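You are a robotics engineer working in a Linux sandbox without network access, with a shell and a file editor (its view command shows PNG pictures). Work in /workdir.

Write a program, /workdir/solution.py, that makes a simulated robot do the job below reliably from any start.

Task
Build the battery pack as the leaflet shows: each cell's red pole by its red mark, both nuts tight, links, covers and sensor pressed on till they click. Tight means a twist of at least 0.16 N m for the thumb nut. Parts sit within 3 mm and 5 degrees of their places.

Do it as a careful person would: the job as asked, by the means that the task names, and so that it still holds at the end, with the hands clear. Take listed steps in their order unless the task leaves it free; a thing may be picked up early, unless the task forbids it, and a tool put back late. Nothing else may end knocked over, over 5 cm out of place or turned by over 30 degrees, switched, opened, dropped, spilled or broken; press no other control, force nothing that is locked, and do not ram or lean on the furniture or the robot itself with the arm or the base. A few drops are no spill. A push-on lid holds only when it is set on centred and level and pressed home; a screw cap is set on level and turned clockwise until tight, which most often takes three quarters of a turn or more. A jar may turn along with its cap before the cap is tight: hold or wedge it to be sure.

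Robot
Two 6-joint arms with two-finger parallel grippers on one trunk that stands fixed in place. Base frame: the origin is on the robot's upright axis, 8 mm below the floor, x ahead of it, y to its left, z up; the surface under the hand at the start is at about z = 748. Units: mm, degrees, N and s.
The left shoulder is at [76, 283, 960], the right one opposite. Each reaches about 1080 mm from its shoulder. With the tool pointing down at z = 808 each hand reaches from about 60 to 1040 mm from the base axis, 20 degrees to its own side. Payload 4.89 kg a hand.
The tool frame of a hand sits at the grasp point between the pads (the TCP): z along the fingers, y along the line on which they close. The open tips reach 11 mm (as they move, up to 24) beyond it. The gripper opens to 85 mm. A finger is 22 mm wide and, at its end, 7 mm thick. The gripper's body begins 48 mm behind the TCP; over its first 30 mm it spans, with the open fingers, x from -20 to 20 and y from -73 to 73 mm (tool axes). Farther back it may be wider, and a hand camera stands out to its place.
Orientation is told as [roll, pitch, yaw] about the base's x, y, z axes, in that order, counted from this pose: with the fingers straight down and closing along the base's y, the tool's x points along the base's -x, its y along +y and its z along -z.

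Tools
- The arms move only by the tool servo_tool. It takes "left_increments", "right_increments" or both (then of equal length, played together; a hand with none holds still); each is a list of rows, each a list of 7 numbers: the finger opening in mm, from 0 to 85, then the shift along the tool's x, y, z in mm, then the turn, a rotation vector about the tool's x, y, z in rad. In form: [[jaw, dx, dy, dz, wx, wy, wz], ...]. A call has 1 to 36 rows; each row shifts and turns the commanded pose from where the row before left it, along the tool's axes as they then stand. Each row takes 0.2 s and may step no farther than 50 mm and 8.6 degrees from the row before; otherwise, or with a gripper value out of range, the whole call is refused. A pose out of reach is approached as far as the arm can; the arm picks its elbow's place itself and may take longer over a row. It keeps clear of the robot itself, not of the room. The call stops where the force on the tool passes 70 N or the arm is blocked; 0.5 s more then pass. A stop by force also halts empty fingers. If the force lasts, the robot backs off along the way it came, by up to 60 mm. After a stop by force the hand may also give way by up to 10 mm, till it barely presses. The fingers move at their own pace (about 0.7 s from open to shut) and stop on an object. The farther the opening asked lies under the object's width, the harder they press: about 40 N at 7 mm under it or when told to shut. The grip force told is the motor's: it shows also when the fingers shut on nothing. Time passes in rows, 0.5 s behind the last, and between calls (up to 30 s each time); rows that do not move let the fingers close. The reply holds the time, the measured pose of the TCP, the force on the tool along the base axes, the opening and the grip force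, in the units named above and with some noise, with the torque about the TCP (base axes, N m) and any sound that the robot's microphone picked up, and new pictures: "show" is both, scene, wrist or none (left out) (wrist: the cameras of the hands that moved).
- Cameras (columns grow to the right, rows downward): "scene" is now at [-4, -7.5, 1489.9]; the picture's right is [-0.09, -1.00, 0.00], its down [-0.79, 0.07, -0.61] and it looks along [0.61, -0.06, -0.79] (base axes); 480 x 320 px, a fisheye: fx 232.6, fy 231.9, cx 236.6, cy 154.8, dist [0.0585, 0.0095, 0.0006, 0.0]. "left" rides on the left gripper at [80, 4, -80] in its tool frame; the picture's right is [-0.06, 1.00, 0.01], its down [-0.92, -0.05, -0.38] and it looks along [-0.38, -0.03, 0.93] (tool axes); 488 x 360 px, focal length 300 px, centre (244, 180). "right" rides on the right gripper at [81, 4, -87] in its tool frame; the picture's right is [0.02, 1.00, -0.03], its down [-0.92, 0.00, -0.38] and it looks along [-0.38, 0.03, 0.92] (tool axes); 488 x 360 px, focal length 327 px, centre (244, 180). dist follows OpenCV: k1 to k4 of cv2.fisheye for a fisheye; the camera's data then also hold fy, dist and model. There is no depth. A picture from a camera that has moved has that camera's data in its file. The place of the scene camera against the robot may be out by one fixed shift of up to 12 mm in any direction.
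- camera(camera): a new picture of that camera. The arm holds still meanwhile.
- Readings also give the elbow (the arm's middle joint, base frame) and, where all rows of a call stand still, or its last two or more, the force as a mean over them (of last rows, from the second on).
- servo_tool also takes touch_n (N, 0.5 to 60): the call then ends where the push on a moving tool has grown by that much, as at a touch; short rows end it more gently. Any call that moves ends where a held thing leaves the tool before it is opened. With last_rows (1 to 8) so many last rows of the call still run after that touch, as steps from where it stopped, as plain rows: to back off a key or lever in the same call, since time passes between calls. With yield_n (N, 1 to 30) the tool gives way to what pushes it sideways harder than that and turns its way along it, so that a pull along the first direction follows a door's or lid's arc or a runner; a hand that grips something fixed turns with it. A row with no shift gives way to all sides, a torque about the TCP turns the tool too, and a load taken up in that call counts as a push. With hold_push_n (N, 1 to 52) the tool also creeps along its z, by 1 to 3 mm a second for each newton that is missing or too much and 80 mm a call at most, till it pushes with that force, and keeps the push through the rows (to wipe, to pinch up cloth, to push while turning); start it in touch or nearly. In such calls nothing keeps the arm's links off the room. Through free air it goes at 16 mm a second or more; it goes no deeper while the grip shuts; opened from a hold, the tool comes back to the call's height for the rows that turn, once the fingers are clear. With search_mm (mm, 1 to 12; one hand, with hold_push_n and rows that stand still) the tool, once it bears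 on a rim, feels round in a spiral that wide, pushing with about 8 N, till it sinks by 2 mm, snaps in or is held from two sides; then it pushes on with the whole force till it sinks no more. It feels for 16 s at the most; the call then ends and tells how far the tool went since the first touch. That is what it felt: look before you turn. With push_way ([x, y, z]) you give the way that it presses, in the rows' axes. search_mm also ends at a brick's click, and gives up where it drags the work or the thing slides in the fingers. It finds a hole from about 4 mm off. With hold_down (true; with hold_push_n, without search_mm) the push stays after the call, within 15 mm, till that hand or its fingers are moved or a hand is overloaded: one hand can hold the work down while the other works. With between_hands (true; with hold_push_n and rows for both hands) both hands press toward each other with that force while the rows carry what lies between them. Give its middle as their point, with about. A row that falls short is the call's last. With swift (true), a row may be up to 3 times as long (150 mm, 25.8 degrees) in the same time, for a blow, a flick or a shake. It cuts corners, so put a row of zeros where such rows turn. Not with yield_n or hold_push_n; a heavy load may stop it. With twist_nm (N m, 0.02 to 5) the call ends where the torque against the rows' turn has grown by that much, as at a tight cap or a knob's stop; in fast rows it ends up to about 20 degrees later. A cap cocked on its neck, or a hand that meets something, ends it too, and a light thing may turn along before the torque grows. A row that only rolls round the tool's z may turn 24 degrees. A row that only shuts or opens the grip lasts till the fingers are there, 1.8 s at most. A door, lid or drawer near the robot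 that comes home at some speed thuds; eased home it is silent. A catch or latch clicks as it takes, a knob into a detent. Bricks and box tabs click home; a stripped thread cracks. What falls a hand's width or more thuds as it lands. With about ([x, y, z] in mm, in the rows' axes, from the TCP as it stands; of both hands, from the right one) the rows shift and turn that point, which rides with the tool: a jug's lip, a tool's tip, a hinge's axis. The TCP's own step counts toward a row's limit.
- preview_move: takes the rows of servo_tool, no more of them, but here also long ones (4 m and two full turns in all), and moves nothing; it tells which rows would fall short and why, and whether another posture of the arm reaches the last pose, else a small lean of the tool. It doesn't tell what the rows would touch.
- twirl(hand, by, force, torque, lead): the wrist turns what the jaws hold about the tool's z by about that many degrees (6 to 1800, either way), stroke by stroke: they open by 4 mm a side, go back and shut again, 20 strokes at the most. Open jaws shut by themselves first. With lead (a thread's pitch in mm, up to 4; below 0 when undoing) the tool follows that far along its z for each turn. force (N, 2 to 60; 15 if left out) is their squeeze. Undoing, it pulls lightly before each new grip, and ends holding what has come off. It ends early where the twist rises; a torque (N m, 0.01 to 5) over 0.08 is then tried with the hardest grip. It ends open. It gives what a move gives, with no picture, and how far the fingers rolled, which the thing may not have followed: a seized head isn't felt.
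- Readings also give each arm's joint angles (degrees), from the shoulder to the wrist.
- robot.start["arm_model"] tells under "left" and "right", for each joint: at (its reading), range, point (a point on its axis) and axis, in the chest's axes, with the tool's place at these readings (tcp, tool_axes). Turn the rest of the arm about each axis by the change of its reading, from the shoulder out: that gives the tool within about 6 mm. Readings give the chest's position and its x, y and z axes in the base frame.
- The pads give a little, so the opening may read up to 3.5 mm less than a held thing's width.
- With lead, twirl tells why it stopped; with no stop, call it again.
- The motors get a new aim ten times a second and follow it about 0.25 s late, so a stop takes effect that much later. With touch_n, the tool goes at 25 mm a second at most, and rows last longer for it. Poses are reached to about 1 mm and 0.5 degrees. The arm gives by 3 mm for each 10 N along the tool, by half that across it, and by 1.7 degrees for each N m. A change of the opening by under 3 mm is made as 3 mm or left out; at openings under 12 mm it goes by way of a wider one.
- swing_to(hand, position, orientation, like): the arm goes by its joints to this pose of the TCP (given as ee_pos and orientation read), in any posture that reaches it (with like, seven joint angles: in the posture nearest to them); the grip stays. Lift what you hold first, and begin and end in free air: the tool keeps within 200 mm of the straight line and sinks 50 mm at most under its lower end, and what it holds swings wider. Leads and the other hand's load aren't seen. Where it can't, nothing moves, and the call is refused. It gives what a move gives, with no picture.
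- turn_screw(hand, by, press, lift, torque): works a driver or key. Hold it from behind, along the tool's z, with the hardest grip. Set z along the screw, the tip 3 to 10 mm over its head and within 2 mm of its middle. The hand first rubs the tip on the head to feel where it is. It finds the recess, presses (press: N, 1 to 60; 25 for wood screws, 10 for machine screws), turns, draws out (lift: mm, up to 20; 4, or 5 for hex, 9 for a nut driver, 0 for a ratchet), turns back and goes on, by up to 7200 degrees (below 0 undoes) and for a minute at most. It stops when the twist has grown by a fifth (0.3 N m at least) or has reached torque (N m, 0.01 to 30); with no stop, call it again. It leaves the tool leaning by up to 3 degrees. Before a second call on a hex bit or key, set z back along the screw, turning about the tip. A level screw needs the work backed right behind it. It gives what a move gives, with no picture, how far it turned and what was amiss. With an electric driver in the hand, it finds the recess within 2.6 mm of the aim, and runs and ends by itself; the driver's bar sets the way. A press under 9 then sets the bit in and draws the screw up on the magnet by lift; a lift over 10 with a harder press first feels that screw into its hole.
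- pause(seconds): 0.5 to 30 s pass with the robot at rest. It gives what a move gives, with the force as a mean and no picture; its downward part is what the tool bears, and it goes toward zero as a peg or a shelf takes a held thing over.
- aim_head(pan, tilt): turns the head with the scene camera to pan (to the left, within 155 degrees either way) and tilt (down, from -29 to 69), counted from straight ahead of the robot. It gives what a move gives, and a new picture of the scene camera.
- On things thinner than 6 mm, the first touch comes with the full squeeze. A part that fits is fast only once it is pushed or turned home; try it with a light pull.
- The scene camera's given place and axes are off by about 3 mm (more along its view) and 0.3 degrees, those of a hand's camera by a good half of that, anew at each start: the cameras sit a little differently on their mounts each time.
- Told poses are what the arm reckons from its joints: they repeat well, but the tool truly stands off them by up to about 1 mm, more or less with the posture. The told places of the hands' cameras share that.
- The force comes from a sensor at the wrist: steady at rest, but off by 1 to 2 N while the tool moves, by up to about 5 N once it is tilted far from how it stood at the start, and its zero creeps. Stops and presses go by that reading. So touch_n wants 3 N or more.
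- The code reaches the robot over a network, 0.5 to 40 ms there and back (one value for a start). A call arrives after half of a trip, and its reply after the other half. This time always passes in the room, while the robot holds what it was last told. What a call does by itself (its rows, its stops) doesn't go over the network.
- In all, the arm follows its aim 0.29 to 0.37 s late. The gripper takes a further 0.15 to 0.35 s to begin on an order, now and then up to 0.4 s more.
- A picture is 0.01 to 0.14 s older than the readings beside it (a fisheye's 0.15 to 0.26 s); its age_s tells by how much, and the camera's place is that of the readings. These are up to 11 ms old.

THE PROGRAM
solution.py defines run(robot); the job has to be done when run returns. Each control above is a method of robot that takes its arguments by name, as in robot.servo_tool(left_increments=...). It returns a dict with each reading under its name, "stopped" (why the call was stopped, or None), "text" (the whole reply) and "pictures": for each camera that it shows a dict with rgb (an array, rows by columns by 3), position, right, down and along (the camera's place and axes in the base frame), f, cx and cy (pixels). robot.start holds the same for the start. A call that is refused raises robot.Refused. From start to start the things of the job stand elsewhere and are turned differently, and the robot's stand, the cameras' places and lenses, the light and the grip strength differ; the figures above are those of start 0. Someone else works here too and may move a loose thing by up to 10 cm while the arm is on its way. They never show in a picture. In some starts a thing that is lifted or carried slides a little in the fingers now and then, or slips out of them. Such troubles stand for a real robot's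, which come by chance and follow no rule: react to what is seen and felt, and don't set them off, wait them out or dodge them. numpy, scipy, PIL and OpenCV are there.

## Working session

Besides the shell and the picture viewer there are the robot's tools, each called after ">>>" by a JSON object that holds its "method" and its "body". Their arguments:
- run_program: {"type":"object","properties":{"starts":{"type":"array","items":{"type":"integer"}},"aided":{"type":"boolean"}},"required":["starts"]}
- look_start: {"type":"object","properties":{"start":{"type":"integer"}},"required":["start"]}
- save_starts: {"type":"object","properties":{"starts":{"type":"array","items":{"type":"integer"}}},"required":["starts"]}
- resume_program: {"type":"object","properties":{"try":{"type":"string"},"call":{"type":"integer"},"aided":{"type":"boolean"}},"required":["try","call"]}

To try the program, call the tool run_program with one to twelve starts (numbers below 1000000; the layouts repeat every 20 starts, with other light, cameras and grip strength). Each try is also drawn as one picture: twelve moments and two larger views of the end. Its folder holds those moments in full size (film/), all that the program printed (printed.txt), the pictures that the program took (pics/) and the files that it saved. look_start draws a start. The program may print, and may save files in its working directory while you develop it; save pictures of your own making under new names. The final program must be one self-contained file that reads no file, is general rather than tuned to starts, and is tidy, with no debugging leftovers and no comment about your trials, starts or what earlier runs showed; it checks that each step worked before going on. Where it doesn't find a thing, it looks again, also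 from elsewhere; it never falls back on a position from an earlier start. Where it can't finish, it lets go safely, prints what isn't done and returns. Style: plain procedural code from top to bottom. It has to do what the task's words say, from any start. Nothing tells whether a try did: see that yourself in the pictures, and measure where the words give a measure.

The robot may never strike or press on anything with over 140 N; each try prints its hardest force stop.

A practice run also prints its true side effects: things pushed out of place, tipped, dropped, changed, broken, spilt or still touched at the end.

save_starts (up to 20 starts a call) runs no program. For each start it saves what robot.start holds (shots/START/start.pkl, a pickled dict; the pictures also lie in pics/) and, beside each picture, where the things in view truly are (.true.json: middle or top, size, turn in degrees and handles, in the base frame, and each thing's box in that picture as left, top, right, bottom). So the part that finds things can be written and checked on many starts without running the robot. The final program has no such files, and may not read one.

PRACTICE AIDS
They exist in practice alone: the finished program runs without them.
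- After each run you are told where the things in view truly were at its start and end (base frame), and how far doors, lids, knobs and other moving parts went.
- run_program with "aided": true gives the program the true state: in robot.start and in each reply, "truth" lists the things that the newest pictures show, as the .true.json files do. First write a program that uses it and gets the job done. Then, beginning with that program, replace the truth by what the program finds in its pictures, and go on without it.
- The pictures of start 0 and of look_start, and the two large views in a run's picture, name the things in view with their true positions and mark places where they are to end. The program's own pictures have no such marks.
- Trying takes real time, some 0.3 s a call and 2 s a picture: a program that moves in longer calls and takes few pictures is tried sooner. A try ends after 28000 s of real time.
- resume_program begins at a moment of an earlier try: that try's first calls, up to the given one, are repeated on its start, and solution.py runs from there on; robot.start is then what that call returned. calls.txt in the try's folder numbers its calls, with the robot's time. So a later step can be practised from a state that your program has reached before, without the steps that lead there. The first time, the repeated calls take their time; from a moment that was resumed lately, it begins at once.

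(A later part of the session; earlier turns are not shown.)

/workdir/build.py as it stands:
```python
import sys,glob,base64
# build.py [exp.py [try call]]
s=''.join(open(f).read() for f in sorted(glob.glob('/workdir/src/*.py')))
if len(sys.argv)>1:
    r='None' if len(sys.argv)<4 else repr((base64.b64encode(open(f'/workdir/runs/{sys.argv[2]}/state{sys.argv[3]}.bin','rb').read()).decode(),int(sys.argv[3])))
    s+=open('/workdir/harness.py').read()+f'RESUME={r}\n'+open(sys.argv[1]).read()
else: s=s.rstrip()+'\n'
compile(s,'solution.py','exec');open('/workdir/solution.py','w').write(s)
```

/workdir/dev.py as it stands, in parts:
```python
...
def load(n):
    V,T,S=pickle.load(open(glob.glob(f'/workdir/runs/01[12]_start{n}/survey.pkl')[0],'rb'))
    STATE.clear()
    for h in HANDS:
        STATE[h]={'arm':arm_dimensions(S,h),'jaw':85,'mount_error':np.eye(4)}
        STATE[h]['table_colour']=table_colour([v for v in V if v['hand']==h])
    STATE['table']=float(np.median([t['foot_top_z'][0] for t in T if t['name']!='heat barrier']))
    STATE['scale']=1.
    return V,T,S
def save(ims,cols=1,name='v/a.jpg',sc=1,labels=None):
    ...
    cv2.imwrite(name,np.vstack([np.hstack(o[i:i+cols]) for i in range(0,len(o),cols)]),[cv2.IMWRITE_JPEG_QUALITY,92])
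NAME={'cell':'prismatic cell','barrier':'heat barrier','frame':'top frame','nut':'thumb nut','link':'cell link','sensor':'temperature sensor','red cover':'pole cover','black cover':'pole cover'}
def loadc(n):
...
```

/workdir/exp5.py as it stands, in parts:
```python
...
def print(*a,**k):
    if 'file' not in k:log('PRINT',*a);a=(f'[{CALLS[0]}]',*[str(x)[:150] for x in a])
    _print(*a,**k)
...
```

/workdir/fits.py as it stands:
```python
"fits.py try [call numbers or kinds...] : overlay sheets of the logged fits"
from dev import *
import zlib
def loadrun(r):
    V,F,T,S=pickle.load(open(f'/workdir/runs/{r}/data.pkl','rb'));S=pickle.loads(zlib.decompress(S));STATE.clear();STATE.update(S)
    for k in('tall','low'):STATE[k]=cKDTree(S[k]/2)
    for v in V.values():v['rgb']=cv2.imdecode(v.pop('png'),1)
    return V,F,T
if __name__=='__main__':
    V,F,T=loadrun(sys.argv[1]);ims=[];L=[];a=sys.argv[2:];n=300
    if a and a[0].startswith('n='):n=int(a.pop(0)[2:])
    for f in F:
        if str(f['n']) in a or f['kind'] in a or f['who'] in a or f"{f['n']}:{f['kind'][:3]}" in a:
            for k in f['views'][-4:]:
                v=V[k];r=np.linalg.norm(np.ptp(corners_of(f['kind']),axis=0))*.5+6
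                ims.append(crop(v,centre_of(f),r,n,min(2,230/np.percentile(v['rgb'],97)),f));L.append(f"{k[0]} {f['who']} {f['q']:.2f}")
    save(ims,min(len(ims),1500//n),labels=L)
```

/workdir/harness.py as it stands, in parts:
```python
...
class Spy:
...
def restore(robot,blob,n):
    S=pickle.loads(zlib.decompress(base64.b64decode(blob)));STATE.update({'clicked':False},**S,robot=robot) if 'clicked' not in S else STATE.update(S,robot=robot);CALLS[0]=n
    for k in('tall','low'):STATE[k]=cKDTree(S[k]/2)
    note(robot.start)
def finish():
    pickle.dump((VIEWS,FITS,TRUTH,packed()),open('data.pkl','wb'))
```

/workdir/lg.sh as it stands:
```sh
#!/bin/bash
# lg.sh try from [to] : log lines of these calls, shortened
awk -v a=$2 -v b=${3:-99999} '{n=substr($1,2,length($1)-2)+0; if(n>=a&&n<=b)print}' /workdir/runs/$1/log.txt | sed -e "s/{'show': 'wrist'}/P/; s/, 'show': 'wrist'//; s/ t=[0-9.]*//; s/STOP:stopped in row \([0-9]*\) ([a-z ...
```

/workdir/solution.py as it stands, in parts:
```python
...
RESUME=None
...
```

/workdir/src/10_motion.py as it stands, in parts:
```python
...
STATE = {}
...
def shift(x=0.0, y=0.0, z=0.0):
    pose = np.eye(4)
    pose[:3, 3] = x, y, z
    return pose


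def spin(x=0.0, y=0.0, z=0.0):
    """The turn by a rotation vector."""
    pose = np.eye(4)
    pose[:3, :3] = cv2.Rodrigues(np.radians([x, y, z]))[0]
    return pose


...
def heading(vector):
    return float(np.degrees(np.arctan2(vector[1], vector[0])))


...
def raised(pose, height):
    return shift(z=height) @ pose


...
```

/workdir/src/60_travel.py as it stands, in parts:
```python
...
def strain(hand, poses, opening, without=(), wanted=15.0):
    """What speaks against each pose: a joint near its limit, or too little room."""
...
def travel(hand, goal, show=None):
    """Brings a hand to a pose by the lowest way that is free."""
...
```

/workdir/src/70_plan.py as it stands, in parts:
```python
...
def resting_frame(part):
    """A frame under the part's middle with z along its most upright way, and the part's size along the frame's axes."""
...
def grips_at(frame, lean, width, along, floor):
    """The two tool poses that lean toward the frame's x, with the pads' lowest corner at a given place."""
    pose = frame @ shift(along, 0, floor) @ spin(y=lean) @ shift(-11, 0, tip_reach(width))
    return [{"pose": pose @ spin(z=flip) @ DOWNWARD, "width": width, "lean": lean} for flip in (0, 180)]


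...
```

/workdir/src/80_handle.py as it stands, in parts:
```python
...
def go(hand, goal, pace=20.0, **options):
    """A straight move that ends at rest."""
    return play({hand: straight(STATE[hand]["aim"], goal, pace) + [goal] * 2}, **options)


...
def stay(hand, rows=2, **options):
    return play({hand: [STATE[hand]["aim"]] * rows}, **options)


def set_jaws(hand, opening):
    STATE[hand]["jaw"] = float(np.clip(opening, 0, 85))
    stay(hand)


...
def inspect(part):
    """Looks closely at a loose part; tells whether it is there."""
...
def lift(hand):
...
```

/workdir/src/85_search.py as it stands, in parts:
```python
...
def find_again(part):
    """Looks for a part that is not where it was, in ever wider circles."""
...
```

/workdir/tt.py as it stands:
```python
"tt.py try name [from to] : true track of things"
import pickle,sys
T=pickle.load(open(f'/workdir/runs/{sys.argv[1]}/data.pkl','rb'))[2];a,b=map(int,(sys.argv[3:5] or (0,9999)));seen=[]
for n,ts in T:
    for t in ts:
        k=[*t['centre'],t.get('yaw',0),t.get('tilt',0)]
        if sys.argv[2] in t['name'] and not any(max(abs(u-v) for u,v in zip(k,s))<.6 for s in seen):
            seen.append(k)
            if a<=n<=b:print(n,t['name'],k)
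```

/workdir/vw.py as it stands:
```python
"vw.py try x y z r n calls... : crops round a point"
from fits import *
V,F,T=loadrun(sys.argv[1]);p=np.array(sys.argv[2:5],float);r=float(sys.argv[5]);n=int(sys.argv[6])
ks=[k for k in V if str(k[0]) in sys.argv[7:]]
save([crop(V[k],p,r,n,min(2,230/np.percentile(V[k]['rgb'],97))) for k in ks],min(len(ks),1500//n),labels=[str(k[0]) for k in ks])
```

View /workdir/v/a.jpg

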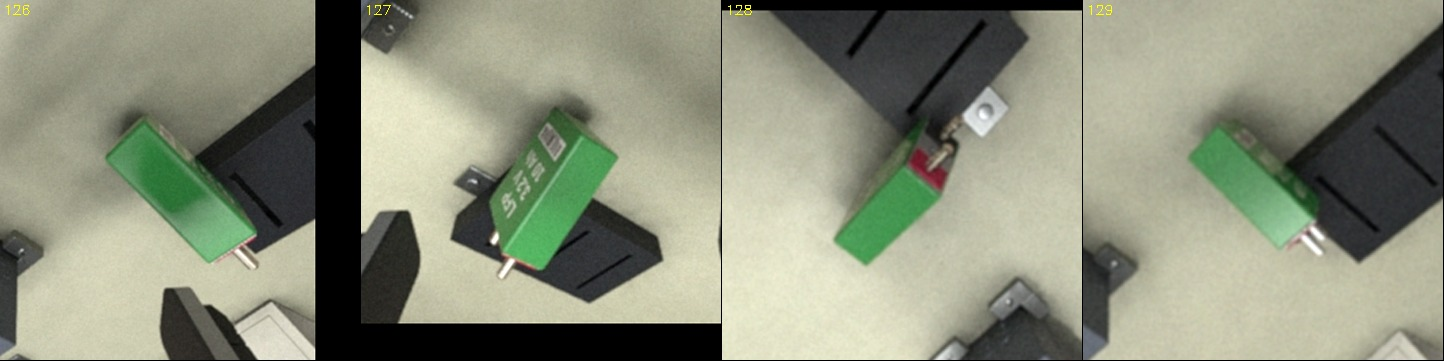

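```bash
cd /workdir && export OMP_NUM_THREADS=1; W=175 ./lg.sh 024_start1 137 161 | grep -v "go_exactly\|look_from"; python tt.py 024_start1 frame 100 180
```

```text
[140] advance>insert l 36 {'touch_n': 4} [650.4,-40.4,822.9] F [-0.2,1.3,-2.0] T [-0.19,-0.04,0.03] w 50.4 71.8 
[141] advance>insert l 20 {'touch_n': 4} [650.6,-40.6,801.0] F [0.3,0.1,-0.5] T [-0.09,-0.03,0.01] w 50.4 71.6 TOUCH 17
[142] let_go>set_jaws l 2 [650.5,-40.0,800.9] F [0.2,0.7,-0.6] T [-0.1,0.03,0.01] w 58.4 0.1 
[143] fasten>let_go l 7 P [650.1,-40.8,856.0] F [-0.2,0.7,-0.8] T [-0.09,-0.02,-0.01] w 58.4 0.2 
[143] fit advance cell on_edge 0.59 moved [-0.41 0.24 0.03] [-0.25 -0.25 -0.07] at [650.74 -40.06 734.02] yaw 93.4 tilt 0.4
[143] === snapshot frame
[144] take_turn>park>travel l 22 [380.3,313.5,1153.7] F [-0.2,0.4,-0.5] T [-0.04,-0.04,0.01] w 85.2 0.0 
[145] take_turn>park>travel l 2 [380.3,317.0,1150.2] F [-0.4,0.8,0.0] T [-0.11,-0.08,0.0] w 85.2 0.1 
[147] fit inspect frame on_edge 0.95 moved [ 0.05 -1.07 -0.14] [ 0.47 0.13 -0.07] at [ 565.07 -300.06 730.1 ] yaw -77.6 tilt 0.4
[147] plan frame right lean 0 cost 1 case [648.31 4.58 804.03]
[148] advance>take>travel r 25 P [565.2,-300.0,775.8] F [0.1,0.0,0.9] T [0.01,0.02,0.01] w 68.4 0.0 
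[148] fit take frame on_edge 0.87 moved [-0.16 -0.61 0.15] [ 0. -0. 0.05] at [ 564.91 -300.67 730.26] yaw -77.6 tilt 0.4
[149] advance>take r 9 {'touch_n': 5} [565.1,-301.1,751.6] F [0.1,-0.7,1.1] T [0.11,0.0,0.01] w 68.4 0.0 
[150] take>set_jaws r 2 [565.1,-301.1,751.6] F [0.4,-0.6,1.2] T [0.09,0.05,0.02] w 52.4 72.3 
[151] advance>lift r 8 {'touch_n': 9} [564.9,-301.0,776.2] F [-0.1,-0.5,0.7] T [0.1,-0.01,-0.01] w 31.6 2.6 STOP:stopped in row 6 (right hand): the held thing left the tool; t
[151] PRINT frame: the fingers stand 31.6 mm apart,which does not fit the frame
[152] build>free_hands r 8 [564.1,-301.0,835.6] F [0.1,-0.3,0.4] T [0.05,0.03,0.0] w 0.0 58.5 
[152] === snapshot frame
[154] fit inspect frame on_edge 0.94 moved [-1.45 -0.02 0.55] [-0.01 0.2 -0.86] at [ 563.3 -300.57 730.39] yaw -78.5 tilt 0.4
[154] plan frame right lean 0 cost 1 case [648.31 4.58 804.03]
[155] advance>take>travel r 25 P [563.4,-300.5,775.5] F [0.0,0.1,1.0] T [0.0,0.01,0.01] w 68.8 0.0 
[155] fit take frame on_edge 0.88 moved [-0.23 -0.47 0.1 ] [-0. -0. 0.07] at [ 563.07 -301.05 730.49] yaw -78.4 tilt 0.4
[156] advance>take r 9 {'touch_n': 5} [563.6,-300.9,751.4] F [0.0,0.5,1.3] T [-0.04,0.01,0.01] w 68.8 0.0 
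[157] take>set_jaws r 2 [563.6,-300.9,751.5] F [0.0,0.2,1.1] T [0.03,0.0,0.0] w 52.4 72.4 
[158] advance>lift r 8 {'touch_n': 9} [563.6,-300.7,781.2] F [0.4,-0.3,-0.2] T [0.06,0.08,-0.01] w 52.4 72.2 
[159] advance>insert>travel r 20 P [573.2,-0.1,860.7] F [-0.1,-0.4,-0.2] T [0.1,-0.01,0.0] w 52.4 71.8 
[159] fit hold frame on_edge 0.76 moved [ 0.19 -0.2 0.16 -0.03 -0.03 -0.01] at [573.38 -0.39 839.52]
[159] fit measure_pack case on_edge 0.75 moved [0.29 0.31 0.18] [0. 0. 0.27] at [648.6 4.9 729.8] yaw -86.3 tilt 0.0
[160] PRINT frame: the right hand met something
[161] build>free_hands r 7 [595.5,1.8,916.1] F [-0.2,-0.2,0.6] T [0.03,-0.03,0.0] w 0.0 56.7 
[161] === snapshot frame
150 top frame [564.0, -300.0, 733.0, -78.0, 0]
151 top frame [563.0, -301.0, 733.0, -78.0, 0]
158 top frame [563.0, -301.0, 763.0, -78.0, 0]
159 top frame [573.0, 0.0, 842.0, -86.0, 0]
160 top frame [575.0, 6.0, 733.0, -88.0, 0]
```

```bash
cd /workdir && export OMP_NUM_THREADS=1; W=175 ./lg.sh 024_start3 160 206 | grep -v "go_exactly\|look_from"; python tt.py 024_start3 frame 100 215;python tt.py 024_start3 case 0 215
```

```text
[160] take>set_jaws l 2 [573.9,62.0,821.1] F [-1.0,2.9,7.8] T [0.1,-0.28,0.27] w 53.1 64.7 
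[161] advance>lift l 9 {'touch_n': 9} [573.9,62.3,846.3] F [2.0,0.9,-3.5] T [0.04,-0.41,0.05] w 53.1 64.5 
[162] advance>insert>travel l 10 P [572.8,61.4,909.8] F [-1.1,0.0,-2.2] T [0.03,-0.16,-0.05] w 53.1 64.0 
[162] fit hold cell on_edge 0.46 moved [-0.8 -0.29 4.01 -0.03 -0.49 0.01] at [572.35 62.18 831.81]
[162] fit measure_pack case on_edge 0.78 moved [-0.16 -2.2 -0.06] [ 0. 0. -0.31] at [569.27 106.82 738.75] yaw -86.1 tilt 0.0
[164] advance>insert l 36 {'touch_n': 4} [573.0,59.3,888.4] F [-1.3,-0.1,0.9] T [0.06,-0.12,-0.02] w 53.1 64.0 TOUCH 10
[165] advance>insert l 2 P [573.1,59.3,888.4] F [-0.8,-0.5,0.1] T [0.1,-0.1,-0.01] w 53.1 64.7 
[165] fit hold cell on_edge 0.24 moved [ 1.93 0.74 0.38 -0.03 -0.21 0.04] at [573.48 62.98 815.97]
[167] advance>insert l 36 {'touch_n': 4} [571.8,57.1,884.4] F [-1.1,-0.3,0.2] T [0.08,-0.13,-0.04] w 53.1 64.2 TOUCH 8
[168] advance>insert l 4 {'hold_push_n': 10,'search_mm': 2,'push_way': [-0.18223552549214747,-0.003432200134613775,0.9832489172385783]} [572.2,61.4,819.7] F [-0.6,0.5,1.7] T [
[169] advance>insert l 8 {'touch_n': 6} [572.2,61.4,819.7] F [-0.7,0.0,0.4] T [-0.02,-0.17,-0.02] w 52.5 60.5 TOUCH 4
[170] let_go>set_jaws l 2 [572.2,61.4,819.7] F [-0.7,-0.2,-0.1] T [0.02,-0.11,-0.02] w 60.0 0.2 
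[171] fasten>let_go l 7 P [574.1,56.0,874.6] F [-1.1,-0.4,-0.9] T [0.08,-0.19,-0.04] w 60.0 0.1 
[171] fit advance cell on_edge 0.55 moved [-0.37 -0.07 0.77] [-0.07 -0.2 0.13] at [572.13 60.76 744.02] yaw 94.0 tilt 0.2
[171] === snapshot frame
[172] take_turn>park>travel l 22 [379.9,358.0,1159.2] F [-0.3,-0.4,-0.2] T [0.08,-0.08,-0.02] w 85.1 0.1 
[175] fit inspect frame on_edge 0.87 moved [0.04 0.57 0.53] [ 0.11 -0.71 -0.06] at [ 487.64 -119.83 738.96] yaw -71.2 tilt 0.1
[175] plan frame right lean 0 cost 1 case [569.27 106.82 815.2 ]
[176] advance>take>travel r 36 [487.5,-119.4,785.0] F [0.2,0.0,0.3] T [-0.01,0.03,-0.01] w 70.4 0.1 
[177] advance>take>travel r 2 P [487.5,-119.4,785.1] F [0.4,-0.1,0.2] T [0.01,0.05,-0.01] w 70.4 0.0 
[177] fit take frame on_edge 0.79 moved [ 0.4 -0.15 -0.19] [ 0. 0. -0.01] at [ 488.03 -119.99 738.77] yaw -71.2 tilt 0.1
[178] advance>take r 9 {'touch_n': 5} [487.8,-120.1,759.1] F [0.1,-0.2,0.9] T [0.02,0.0,0.0] w 70.4 0.0 
[179] take>set_jaws r 2 [487.6,-119.9,759.7] F [0.5,-0.1,0.9] T [0.0,0.03,-0.02] w 53.6 62.9 
[180] advance>lift r 8 {'touch_n': 9} [487.8,-120.1,789.3] F [0.6,0.2,-0.9] T [-0.04,0.09,-0.03] w 53.6 63.7 
[181] advance>insert>travel r 19 P [493.7,101.9,872.2] F [0.0,-0.8,-0.8] T [0.09,-0.01,-0.01] w 53.6 63.3 
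[181] fit hold frame on_edge 0.72 moved [-0.34 -0.46 0.59 -0.03 -0.09 -0.02] at [494.04 101.98 850.68]
[181] fit measure_pack case on_edge 0.69 moved [-1.15 1.87 0.03] [ 0. 0. -0.17] at [568.12 108.69 738.78] yaw -86.3 tilt 0.0
[183] advance>insert r 20 {'touch_n': 4} [568.1,108.2,847.3] F [0.6,-0.9,2.1] T [-0.01,0.04,-0.01] w 53.6 63.7 TOUCH 10
[184] advance>insert r 2 P [568.1,108.2,847.3] F [0.7,-0.7,1.8] T [-0.03,0.06,-0.01] w 53.6 63.5 
[184] fit hold frame on_edge 0.30 moved [ 1.84 -0.53 0.08 0. 0.02 0.01] at [569.23 106.45 831.58]
[186] advance>insert r 20 {'touch_n': 4} [567.5,109.9,850.8] F [1.1,-1.4,0.1] T [0.05,0.05,0.01] w 53.6 63.2 TOUCH 4
[187] advance>insert r 4 {'hold_push_n': 10,'search_mm': 2,'push_way': [0.00523596383141958,-0.0017453044413689102,0.9999847691815925]} [568.0,110.9,841.5] F [1.8,-0.9,0.1] T 
[188] advance>insert r 13 {'touch_n': 6} [568.3,111.0,840.0] F [0.3,-0.9,0.1] T [0.11,0.05,0.0] w 53.6 62.7 TOUCH 6
[189] advance>insert r 2 P [568.4,111.0,840.1] F [0.5,-0.3,0.0] T [0.02,0.05,-0.02] w 53.6 63.7 
[189] fit hold frame on_edge 0.28 moved [ 0.6 -0. 0.15 0.01 1.21 -0.38] at [569.64 108.07 824.37]
[191] advance>insert r 20 {'touch_n': 4} [567.3,110.2,849.6] F [0.3,-1.4,0.4] T [0.01,-0.06,0.04] w 53.6 63.3 TOUCH 4
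[192] advance>insert r 4 {'hold_push_n': 10,'search_mm': 3,'push_way': [0.013962180339145272,0.001745158238286755,0.9999010010710563]} [568.0,110.3,843.2] F [1.2,-0.6,1.9] T [
[193] advance>insert r 14 {'touch_n': 6} [568.1,110.4,843.2] F [1.1,0.1,1.5] T [-0.02,0.11,0.03] w 53.6 63.3 TOUCH 4
[194] advance>insert r 2 P [568.1,110.4,843.2] F [1.2,0.1,0.8] T [-0.04,0.11,0.03] w 53.6 63.0 
[194] fit hold frame on_edge 0.14 moved [ 1.03 -0.58 0.12 0.01 0.02 -0.02] at [569.9 106.37 831.58]
[199] advance>insert r 20 {'touch_n': 4} [567.5,110.5,847.9] F [1.8,-1.5,-0.4] T [0.01,0.11,0.01] w 53.6 63.5 TOUCH 3
[200] advance>insert r 4 {'hold_push_n': 10,'search_mm': 4,'push_way': [0.02094241988335696,-0.00523481549802624,0.999766978728609]} [568.3,109.9,837.0] F [0.2,-1.4,1.1] T [0.
[201] advance>insert r 12 {'touch_n': 6} [568.4,109.9,837.0] F [0.2,-0.5,1.1] T [0.02,-0.01,-0.01] w 53.6 63.0 TOUCH 4
[202] advance>insert r 2 P [568.4,109.9,837.0] F [0.3,-0.6,0.6] T [0.04,0.02,-0.01] w 53.6 63.9 
[202] fit hold frame on_edge 0.23 moved [-0.63 0.7 0.08 0. -0.14 -0.37] at [569.43 107.39 825.02]
[202] PRINT frame: the frame does not go into its seat
[203] build>free_hands r 13 [569.1,110.0,876.6] F [0.2,-0.6,-0.9] T [0.08,0.03,-0.02] w 53.6 63.2 
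[204] free_hands>set_down>travel r 17 P [509.6,184.5,836.9] F [-0.5,-1.5,2.4] T [-0.05,-0.03,-0.07] w 53.6 63.5 STOP:stopped in row 9 (right hand): the force on the tool passe
[204] PRINT frame: stopped in row 9 (right hand): the force on the tool passed its limit at 84 N (the readings are from after the stop); the commanded pose is now the measured
[205] build>free_hands r 12 [509.6,184.5,876.2] F [0.8,-0.7,-1.2] T [0.08,0.11,-0.02] w 53.6 63.3 
[206] free_hands>set_down>travel r 13 P [438.5,271.3,780.8] F [0.9,-1.1,-0.2] T [0.14,0.12,0.0] w 53.6 63.2 
[206] fit hold frame on_edge 0.78 moved [-2.36 0.81 8.64 0.05 2.44 0.6 ] at [438.68 271.25 760.4 ]
179 top frame [487.0, -120.0, 742.0, -71.0, 0]
180 top frame [488.0, -119.0, 772.0, -71.0, 0]
181 top frame [493.0, 102.0, 854.0, -86.0, 0]
182 top frame [567.0, 109.0, 840.0, -86.0, 0]
183 top frame [568.0, 109.0, 830.0, -86.0, 0]
185 top frame [566.0, 111.0, 834.0, -86.0, 0]
186 top frame [567.0, 111.0, 833.0, -86.0, 0]
187 top frame [568.0, 111.0, 824.0, -86.0, 3]
188 top frame [568.0, 111.0, 822.0, -86.0, 2]
190 top frame [567.0, 111.0, 834.0, -87.0, 1]
191 top frame [567.0, 111.0, 832.0, -87.0, 1]
192 top frame [568.0, 110.0, 825.0, -87.0, 4]
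195 top frame [567.0, 111.0, 830.0, -86.0, 0]
197 top frame [567.0, 111.0, 830.0, -87.0, 0]
198 top frame [567.0, 112.0, 830.0, -87.0, 0]
200 top frame [568.0, 111.0, 819.0, -86.0, 0]
203 top frame [569.0, 111.0, 859.0, -86.0, 0]
204 top frame [509.0, 185.0, 820.0, -86.0, 2]
205 top frame [509.0, 185.0, 859.0, -86.0, 2]
206 top frame [438.0, 272.0, 764.0, -86.0, 2]
207 top frame [439.0, 270.0, 750.0, -86.0, 1]
208 top frame [439.0, 270.0, 743.0, -86.0, 1]
209 top frame [439.0, 270.0, 742.0, -86.0, 0]
25 pack case [569.0, 109.0, 783.0, -86.0, 0]
187 pack case [568.0, 110.0, 783.0, -86.0, 0]
204 pack case [569.0, 110.0, 783.0, -86.0, 0]
```

```bash
cd /workdir && export OMP_NUM_THREADS=1; W=150 ./lg.sh 024_start3 133 159 | grep -v "go_exactly\|look_from\|set_jaws"; python tt.py 024_start3 prism 140 172 | tr '\n' ';' | sed 's/prismatic cell//g; s/\.0//g'; grep "measure_pack\|fit_camera" runs/024_start3/log.txt | sed 's/  */ /g' | cut -c1-130 | head -14; python fits.py 024_start3 n=370 162 165 181 184
```

```text
[134] fit inspect cell on_edge 0.12 moved [-1.39 -3.7 -0.22] [ -2.42 -1.91 -13.22] at [535.17 337.09 738.94] yaw -174.9 tilt 2.9
[141] fit inspect cell on_edge 0.75 moved [ 0.17 0.09 -0.87] [ 0.14 -0.11 -0.11] at [533.14 369.5 739.01] yaw -151.1 tilt 0.2
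[141] plan cell left lean 0 cost 3 case [573.12 63.12 743.26]
[142] advance>take>travel l 25 P [532.5,369.7,867.0] F [-0.7,0.4,-0.3] T [-0.06,-0.11,-0.01] w 68.5 0.1 
[142] fit take cell on_edge 0.88 moved [-0.11 0.18 -0. ] [-0. 0. 0.01] at [533.02 369.68 739.01] yaw -151.1 tilt 0.2
[143] advance>take l 18 {'touch_n': 5} [533.2,369.8,807.5] F [-1.0,0.0,0.4] T [-0.02,-0.14,0.0] w 68.5 0.0 
[145] advance>lift l 9 {'touch_n': 9} [532.9,369.7,837.3] F [-0.5,0.4,-1.8] T [-0.03,-0.1,-0.02] w 52.0 63.7 
[146] advance>insert>travel l 36 [573.4,62.5,904.6] F [-0.6,0.4,-0.7] T [-0.05,-0.11,-0.02] w 52.0 64.2 
[147] advance>insert>travel l 1 P [573.5,62.5,904.7] F [-0.7,0.3,-1.0] T [-0.05,-0.12,-0.01] w 52.0 64.1 
[147] fit hold cell on_edge 0.66 moved [ 0.09 -0.02 -0.3 0.04 -0.53 -0.08] at [573.44 62.55 836.41]
[147] fit measure_pack case on_edge 0.95 moved [-0.41 -0.03 0.05] [0. 0. 0.09] at [569.43 109.01 738.81] yaw -85.8 tilt 0.0
[152] advance>insert l 36 {'touch_n': 4} [572.7,62.1,835.0] F [-0.7,0.7,-1.1] T [-0.09,-0.14,0.0] w 52.0 63.4 
[153] advance>insert l 21 {'touch_n': 4} [573.1,62.5,811.8] F [-0.6,0.2,0.6] T [-0.06,-0.13,-0.01] w 52.0 63.8 TOUCH 18
[155] fasten>let_go l 7 P [573.0,62.0,866.9] F [-1.1,0.0,-0.5] T [0.0,-0.16,-0.02] w 60.0 0.1 
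[155] fit advance cell on_edge 0.38 moved [ 0.2 -0.19 2.68] [-0.13 0.06 -0.1 ] at [572.94 62.82 745.98] yaw 94.1 tilt 0.1
[155] === snapshot cell
[157] fit inspect cell on_edge 0.51 moved [-5.02 -2.17 1.38] [-4.04 4.62 -3.53] at [564.95 58.22 747.58] yaw 90.7 tilt 6.3
[157] plan cell left lean 10 cost 100 case [572.78 63.09 743.31]
[158] advance>take>travel l 27 P [576.0,55.1,874.7] F [-1.2,-0.1,-0.4] T [0.04,-0.16,-0.02] w 68.0 0.1 
[158] fit take cell on_edge 0.34 moved [1.88 0.23 0. ] [0. 0. 0.05] at [566.84 58.44 747.58] yaw 90.8 tilt 6.3
[159] advance>take l 17 {'touch_n': 5} [572.5,61.7,817.1] F [-0.7,0.3,0.0] T [0.04,-0.16,0.0] w 68.0 0.4 
144  [533, 370, 783, -151, 0];145  [532, 369, 813, -151, 0];146  [573, 63, 880, 94, 0];148  [572, 62, 865, 94, 1];149  [572, 63, 865, 94, 1];151  [573, 62, 865, 94, 1];152  [571, 93, 787, -86, 0];152  [572, 63, 811, 94, 1];153  [573, 63, 787, 94, 1];154  [573, 63, 787, 94, 0];159  [566, 155, 787, -86, 0];159  [570, 93, 787, -86, 0];159  [567, 125, 787, 94, 0];159  [572, 63, 787, 93, 0];160  [569, 125, 787, 93, 0];160  [572, 63, 788, 93, 1];161  [569, 124, 787, 93, 0];161  [572, 63, 813, 92, 1];162  [570, 94, 787, -86, 0];162  [569, 125, 787, 94, 0];162  [573, 65, 876, 96, 5];163  [574, 63, 865, 96, 6];164  [574, 63, 855, 96, 6];166  [573, 61, 860, 96, 6];167  [573, 61, 851, 95, 6];168  [565, 155, 787, -86, 0];168  [568, 124, 787, 94, 0];168  [571, 63, 787, 94, 0];[24] fit fit_camera_seat case on_edge 0.88 moved [1.06 0. 2.92] [ 0. 0. -0.24] at [569.27 109.08 738.8 ] yaw -85.7 tilt 0.0
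[24] fit fit_camera_seat case on_edge 0.92 moved [-0.54 -0.09 -0.15] [ 0. 0. -0.02] at [568.73 108.99 738.65] yaw -85.7 tilt 0.0
[32] fit fit_camera_seat case on_edge 0.86 moved [ 0.64 -0.04 0.73] [ 0. 0. -0.12] at [569.36 108.95 739.38] yaw -85.8 tilt 0.0
[39] fit fit_camera_seat case on_edge 0.89 moved [-0.13 0.48 -0.26] [0. 0. 0.08] at [569.23 109.43 739.12] yaw -85.8 tilt 0.0
[47] fit measure_pack case on_edge 0.91 moved [-0.08 0.1 -0. ] [0. 0. 0.1] at [569.15 109.53 739.12] yaw -85.7 tilt 0.0
[60] fit measure_pack case on_edge 0.84 moved [ 0.07 -0.22 -0.17] [ 0. 0. -0.] at [569.22 109.31 738.95] yaw -85.7 tilt 0.0
[73] fit measure_pack case on_edge 0.82 moved [ 0.15 0.07 -0.19] [0. 0. 0.01] at [569.37 109.38 738.76] yaw -85.7 tilt 0.0
[85] fit measure_pack case on_edge 0.91 moved [ 0.06 -0.01 0.02] [ 0. 0. -0.15] at [569.43 109.37 738.78] yaw -85.8 tilt 0.0
[100] fit measure_pack case on_edge 0.60 moved [ 0.15 -2.03 -0. ] [ 0. 0. -0.03] at [569.58 107.34 738.78] yaw -85.8 tilt 0.0
[115] fit measure_pack case on_edge 0.89 moved [ 0.25 1.71 -0.01] [ 0. 0. -0.08] at [569.83 109.04 738.76] yaw -85.9 tilt 0.0
[147] fit measure_pack case on_edge 0.95 moved [-0.41 -0.03 0.05] [0. 0. 0.09] at [569.43 109.01 738.81] yaw -85.8 tilt 0.0
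[162] fit measure_pack case on_edge 0.78 moved [-0.16 -2.2 -0.06] [ 0. 0. -0.31] at [569.27 106.82 738.75] yaw -86.1 tilt 0.0
[181] fit measure_pack case on_edge 0.69 moved [-1.15 1.87 0.03] [ 0. 0. -0.17] at [568.12 108.69 738.78] yaw -86.3 tilt 0.0
[219] fit measure_pack case on_edge 0.69 moved [0.02 1.5 0.18] [0. 0. 0.57] at [568.15 110.19 738.96] yaw -85.7 tilt 0.0
```

View /workdir/v/a.jpg

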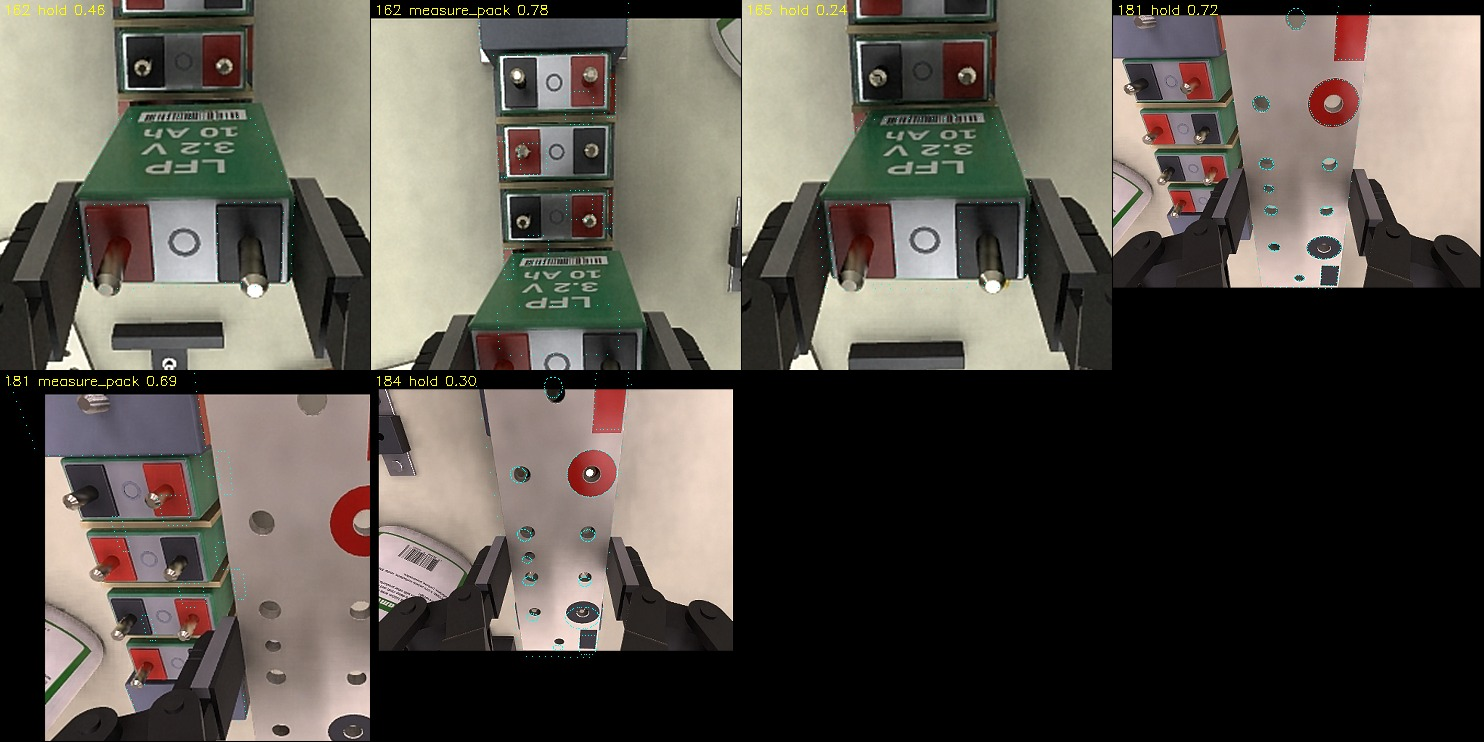

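```bash
cd /workdir && export OMP_NUM_THREADS=1; W=150 ./lg.sh 024_start4 66 80 | grep -v "go_exactly\|look_from"; python tt.py 024_start4 barrier 66 175 | tr '\n' ';' | sed 's/heat barrier//g; s/\.0//g; s/, /,/g' | cut -c1-1500; echo; W=150 ./lg.sh 024_start4 128 134 | grep -v "look_from"; python fits.py 024_start4 n=300 71 73
```

```text
[66] advance>insert l 31 {'touch_n': 4} [684.0,-113.3,817.1] F [0.2,0.0,1.1] T [-0.01,0.01,0.01] w 3.2 60.1 TOUCH 29
[67] let_go>set_jaws l 2 [684.0,-113.3,817.1] F [-0.2,0.1,0.3] T [-0.01,-0.03,0.01] w 10.8 0.1 
[68] fasten>let_go l 7 P [683.8,-113.3,872.2] F [0.0,0.1,-0.3] T [-0.05,0.0,-0.01] w 10.8 0.0 
[68] fit advance barrier on_edge 0.77 moved [-0.11 -0.16 -1.03] [-0.52 -0.02 -0.37] at [ 684.03 -113.89 750.27] yaw -95.7 tilt 0.5
[68] === snapshot barrier
[71] fit inspect barrier on_edge 0.39 moved [-1.06 1.81 -0.98] [4.21 3.15 1.43] at [815.25 203.19 744.88] yaw -93.9 tilt 5.3
[71] plan barrier left lean 0 cost 1 case [ 681.37 -143.3 751.3 ]
[72] advance>take>travel l 30 P [821.1,195.7,848.7] F [-0.2,0.6,0.0] T [-0.08,-0.04,0.0] w 18.7 0.1 
[72] fit take barrier on_edge 0.47 moved [-0.46 -1.72 -0. ] [-0. -0. 0.27] at [814.78 201.47 744.88] yaw -93.6 tilt 5.3
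[73] advance>take l 12 {'touch_n': 5} [818.0,196.9,810.2] F [-0.2,0.1,0.4] T [-0.03,-0.03,0.0] w 18.7 0.0 
[74] take>set_jaws l 2 [818.0,194.6,810.2] F [-0.6,-4.9,-0.2] T [-0.45,0.0,-0.5] w 3.2 60.6 
[75] advance>lift l 8 {'touch_n': 9} [817.2,194.1,815.1] F [0.2,-2.7,1.6] T [-0.21,-0.02,-0.15] w 3.2 60.6 TOUCH 4
[76] let_go>set_jaws l 2 [817.7,196.9,814.2] F [0.0,0.3,0.0] T [-0.05,0.01,0.0] w 10.8 0.0 
[77] lift>let_go l 7 P [820.8,193.0,869.4] F [-0.3,0.0,-0.2] T [0.0,-0.03,-0.01] w 10.8 0.0 
[77] PRINT barrier: it does not come free
[77] === snapshot barrier
[80] fit inspect barrier on_edge 0.45 moved [ 0.75 5.14 -4.04] [-0.46 -0.12 0.36] at [814.49 203.16 745.58] yaw -94.1 tilt 4.5
[80] plan barrier left lean 0 cost 1 case [ 681.37 -143.3 751.3 ]
66  [684,-113,782,-96,0];74  [818,196,776,-95,2];75  [818,196,781,-95,3];76  [818,198,776,-95,3];83  [818,197,776,-94,1];84  [818,200,806,-93,3];85  [683,-144,835,-95,3];86  [684,-143,822,-95,3];89  [684,-143,822,-95,4];90  [684,-143,813,-95,4];90  [684,-114,782,-95,0];92  [684,-143,817,-95,3];94  [685,-143,818,-95,3];95  [684,-144,813,-95,3];96  [684,-143,812,-96,4];97  [684,-113,782,-95,0];98  [683,-141,813,-95,4];99  [685,-143,817,-95,4];101  [686,-143,817,-95,3];103  [685,-143,813,-95,3];104  [685,-142,813,-96,4];104  [685,-114,782,-95,0];105  [685,-142,813,-95,4];105  [688,-84,782,-95,0];106  [685,-139,813,-95,4];107  [687,-141,817,-95,4];108  [687,-142,817,-95,4];109  [686,-144,818,-95,4];110  [686,-143,818,-95,4];111  [686,-144,813,-95,4];112  [682,-142,812,-94,5];113  [682,-142,812,-93,5];113  [685,-113,782,-95,0];115  [681,-141,852,-93,5];116  [565,-113,799,-93,5];117  [565,-113,776,-93,4];118  [565,-113,774,-93,4];119  [564,-111,772,-93,5];120  [566,-82,744,-93,90];133  [565,-110,744,80,90];134  [565,-110,744,-92,90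];145  [570,-111,744,-163,90];146  [570,-111,744,-93,90];151  [573,-111,744,131,90];152  [576,-111,744,-92,90];157  [575,-111,744,-175,90];158  [575,-111,774,-144,90];159  [559,-114,773,106,90];160  [559,-113,752,104,90];161  [559,-114,744,106,90];162  [559,-113,744,-45,90];168  [560,-114,744,-137,90];169  [560,-114,774,-131,90];170  [561,-114,773,81,90];171  [561,-113,751,29,90];172  [561,-113,744,32,90];173  [560,-113,744,-45,90];

[130] fit inspect barrier on_edge 0.55 moved [1.42 0.76 0.49] [-4.07 1.2 -0.12] at [533.37 -78.52 746.56] yaw -106.4 tilt 91.0
[130] plan barrier left lean 0 cost 19 table [ 581.25 -134.99 743.52]
[131] advance>take>travel l 28 P [564.5,-76.9,786.3] F [0.2,0.7,0.1] T [-0.12,0.01,0.01] w 72.0 0.1 
[131] fit take barrier on_edge 0.51 moved [-0.05 0.15 0. ] [0. 0. 0.6] at [533.3 -78.69 746.56] yaw -105.8 tilt 91.0
[132] advance>take l 8 {'touch_n': 5} [564.1,-78.8,764.6] F [0.3,0.1,0.1] T [-0.04,0.04,0.01] w 72.0 0.1 
[133] take>set_jaws l 2 [564.9,-78.6,768.9] F [0.9,1.6,8.1] T [-0.11,-0.06,0.02] w 0.0 56.1 
[133] PRINT barrier: the fingers stand 0.0 mm apart,which does not fit the barrier
[134] build>free_hands l 8 [563.8,-78.5,792.4] F [-0.4,0.5,-0.2] T [-0.07,-0.06,-0.01] w 0.0 52.3 STOP:stopped in row 3 (left hand): the held thing le
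[134] === snapshot barrier
```

View /workdir/v/a.jpg

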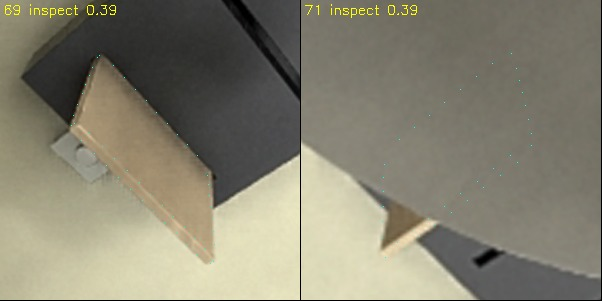

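```bash
cd /workdir && export OMP_NUM_THREADS=1; W=330 ./lg.sh 024_start19 160 180 | grep "tighten" | grep -v touch_n | sed "s/{'by.*'lead': 1}//"; python tt.py 024_start19 case | tr '\n' ';' | sed 's/pack case//g; s/\.0//g; s/, /,/g'
```

```text
[161] advance>advance>fasten>tighten r 0  [569.1,-55.9,843.0] F [0.0,0.4,1.3] T [-0.03,-0.01,0.01] w 31.9 0.1 fingers rolled: 900.0 / strokes: 7
[163] advance>advance>fasten>tighten r 0  [569.5,-57.4,844.7] F [-1.0,1.1,0.9] T [-0.13,-0.16,0.01] w 32.4 0.0 STOP:the twist at the wrist rose to the torque asked for fingers rolled: 304.0 / strokes: 4 / stopped: the twist at the wrist rose to the torque asked for
[165] advance>advance>fasten>tighten r 0  [569.0,-58.4,844.9] F [-0.3,1.3,1.6] T [-0.16,-0.06,0.01] w 34.4 0.1 STOP:the twist at the wrist rose to the torque asked for fingers rolled: 0.0 / strokes: 2 / stopped: the twist at the wrist rose to the torque asked for
25  [503,-95,780,-149,0];158  [502,-96,780,-149,0];161  [503,-96,780,-149,0];163  [491,-56,780,179,0];165  [492,-53,780,176,0];189  [489,-47,780,161,0];191  [486,-44,780,157,0];193  [485,-44,780,156,0];
```

```bash
cd /workdir && export OMP_NUM_THREADS=1; python - <<'E'
from fits import *
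V,F,T=loadrun('024_start4')
import glob
a=cv2.imread(sorted(glob.glob('runs/024_start4/film/*'))[4])[:,:,::-1]
save([V[(71,'left')]['rgb'],cv2.resize(a,(488,360))],2)
print(V[(71,'left')]['told'][:3,3],V[(71,'left')]['tool'][:3,2:].T)
E
W=150 ./lg.sh 024_start4 69 71; grep -h -o "fingers rolled: [0-9.]* / strokes: [0-9]*" runs/024_start{3,5}/log.txt runs/022_start{2,14}/log.txt | sed 's/fingers rolled: //; s/ \/ strokes:/:/' | tr '\n' ';'
```

```text
[ 933.5  297.4 1039.2] [[ -0.08  -0.12  -0.99]
 [874.2  240.4  970.1 ]]
[69] look_round>look_from>travel l 25 P [821.4,186.3,871.2] F [-0.2,0.3,-0.2] T [-0.04,-0.04,0.01] w 85.1 0.1 
[70] look_round>look_from>travel l 36 [862.4,227.8,1030.4] F [0.5,-0.2,0.0] T [0.02,0.06,0.01] w 85.1 0.1 
[71] look_round>look_from>travel l 15 P [874.2,240.4,970.1] F [-0.1,-0.1,0.8] T [0.01,-0.02,0.01] w 85.1 0.1 
[71] fit inspect barrier on_edge 0.39 moved [-1.06 1.81 -0.98] [4.21 3.15 1.43] at [815.25 203.19 744.88] yaw -93.9 tilt 5.3
[71] plan barrier left lean 0 cost 1 case [ 681.37 -143.3 751.3 ]
900.0: 7;900.0: 7;264.0: 4;0.0: 2;900.0: 7;900.0: 7;284.0: 4;0.0: 2;900.0: 7;900.0: 7;249.0: 4;0.0: 2;900.0: 7;900.0: 7;233.0: 4;5.0: 2;900.0: 7;900.0: 7;286.0: 4;0.0: 2;900.0: 7;900.0: 7;327.0: 5;1.0: 2;900.0: 7;900.0: 7;199.0: 4;0.0: 2;900.0: 7;900.0: 7;215.0: 4;1.0: 2;
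```

View /workdir/v/a.jpg

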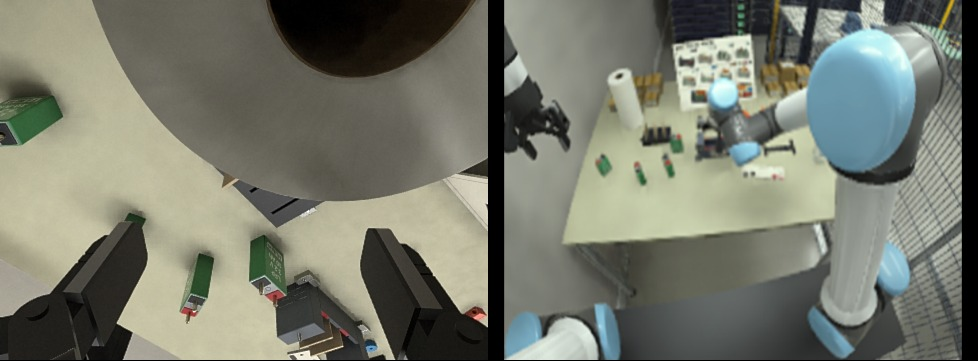

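```bash
cd /workdir
ls runs/024_start4/*.bin | tr '\n' ' '; cat > exp6.py <<'E'
def run(robot):
    robot=Spy(robot)
    try:
        restore(robot,*RESUME);step=[s for s in STATE['steps'] if not s['done']][0];part=step['part'];h='left';S=STATE[h]
        for lean,under,touch,gap in((45,2,1,6),(45,2,0,6),(45,60,1,6),(0,2,0,6),(0,60,0,6),(34,4,1,12)):
            if not inspect(part):find_again(part)
            fr,size=resting_frame(part);fr=shift(*fr[:2,3],STATE['table'])@spin(z=heading(fr[:,0]));w=size[1]
            gs=[g for y in(0,180) for g in grips_at(fr@spin(z=y),lean,w,size[0]/2-9 if lean else 11,0.5)]
            g=gs[np.argmin(strain(h,[g['pose'] for g in gs],w+8,[part],7))]['pose']
            S['jaw']=w+gap;travel(h,raised(g,25))
            go(h,raised(g,4),4);go(h,raised(g,-6*touch),1,touch_n=3);o=[f"lean {lean} under {under} touch {touch} w {w:.1f}: dz {S['pose'][2,3]-g[2,3]:.1f} F {S['force'][2]:.1f}"]
            S['jaw']=max(0,w-under);r=stay(h);o+=[f"shut {S['opening']} {r[h+'_grip_force']}N dz {S['pose'][2,3]-g[2,3]:.1f} F {S['force'][2]:.1f}"]
            r=go(h,raised(g,30),5);o+=[f"up {S['opening']}"]
            if S['opening']>w-1.5:
                S['jaw']=0;r=stay(h,4);o+=[f"hard {S['opening']} {r[h+'_grip_force']}N"]
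                go(h,raised(g,1),4,touch_n=4)
            set_jaws(h,w+10);go(h,raised(g,50));print(*o)
    except Trouble as e: print(e)
    finally: finish()
E
python build.py exp6.py 024_start4 120
```

```text
runs/024_start4/state120.bin runs/024_start4/state134.bin runs/024_start4/state146.bin runs/024_start4/state152.bin runs/024_start4/state163.bin runs/024_start4/state38.bin runs/024_start4/state53.bin runs/024_start4/state68.bin runs/024_start4/state77.bin 
```

>>> {"method": "resume_program", "body": {"try": "024_start4", "call": 120, "aided": true}}

```text
start 4: the program ran to its end; ended at 694 s after 74 calls; force stops 0; side effects: none; picture: runs/025_start4/film.png
truly, at the start (base frame, mm): prismatic cell middle [622.0, 100.0, 785.0], turned 111.0 degrees; prismatic cell middle [722.0, 60.0, 785.0], turned 172.0 degrees; prismatic cell middle [611.0, 217.0, 785.0], turned -71.0 degrees; prismatic cell middle [686.0, 388.0, 785.0], turned 50.0 degrees; heat barrier middle [819.0, 198.0, 776.0], turned -95.0 degrees; heat barrier middle [815.0, 155.0, 776.0], turned -95.0 degrees; heat barrier middle [811.0, 114.0, 776.0], turned -95.0 degrees; top frame middle [547.0, -280.0, 745.0], turned -107.0 degrees; thumb nut middle [693.0, -256.0, 749.0], turned -115.0 degrees; thumb nut middle [798.0, -278.0, 749.0], turned 130.0 degrees; cell link middle [864.0, -286.0, 749.0], turned 23.0 degrees; cell link middle [869.0, -380.0, 749.0], turned -5.0 degrees; cell link middle [790.0, -502.0, 749.0], turned -107.0 degrees; pole cover middle [750.0, -424.0, 750.0], turned 102.0 degrees; pole cover middle [893.0, -434.0, 750.0], turned 60.0 degrees; temperature sensor middle [859.0, -87.0, 748.0], turned 25.0 degrees
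truly, at the end (base frame, mm): prismatic cell middle [722.0, 60.0, 785.0], turned 172.0 degrees; heat barrier middle [568.0, -76.0, 744.0], turned -92.0 degrees; heat barrier middle [685.0, -113.0, 782.0], turned -95.0 degrees; heat barrier middle [687.0, -84.0, 782.0], turned -95.0 degrees; top frame middle [547.0, -280.0, 745.0], turned -107.0 degrees; thumb nut middle [693.0, -256.0, 749.0], turned -115.0 degrees; thumb nut middle [798.0, -278.0, 749.0], turned 130.0 degrees; cell link middle [864.0, -286.0, 749.0], turned 23.0 degrees; cell link middle [869.0, -380.0, 749.0], turned -5.0 degrees; cell link middle [790.0, -502.0, 749.0], turned -107.0 degrees; pole cover middle [750.0, -424.0, 750.0], turned 102.0 degrees; pole cover middle [893.0, -434.0, 750.0], turned 60.0 degrees; temperature sensor middle [859.0, -87.0, 748.0], turned 25.0 degrees; pack case middle [684.0, -113.0, 785.0], turned -95.0 degrees; water bottle middle [565.0, -546.0, 838.0], turned -105.0 degrees
lean 45 under 2 touch 1 w 56.3: dz -0.7 F 1.2 shut 59.6 31.9N dz -0.1 F 2.7 up 59.6 hard 59.6 63.8N
lean 45 under 2 touch 0 w 56.3: dz 0.0 F 0.6 shut 59.6 31.9N dz 0.2 F 0.6 up 59.6 hard 59.6 63.9N
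lean 45 under 60 touch 1 w 56.3: dz -0.7 F 0.9 shut 59.6 65.1N dz -0.1 F 2.5 up 59.6 hard 59.6 65.1N
lean 0 under 2 touch 0 w 56.3: dz -0.4 F 0.1 shut 59.9 31.2N dz 0.1 F 0.6 up 59.9 hard 59.9 63.5N
lean 0 under 60 touch 0 w 56.3: dz 0.6 F 0.1 shut 59.9 65.0N dz 0.2 F 0.1 up 59.9 hard 59.9 64.7N
lean 34 under 4 touch 1 w 56.3: dz -2.1 F 0.7 shut 59.9 45.8N dz -0.1 F 4.0 up 59.9 hard 59.9 64.6N
```

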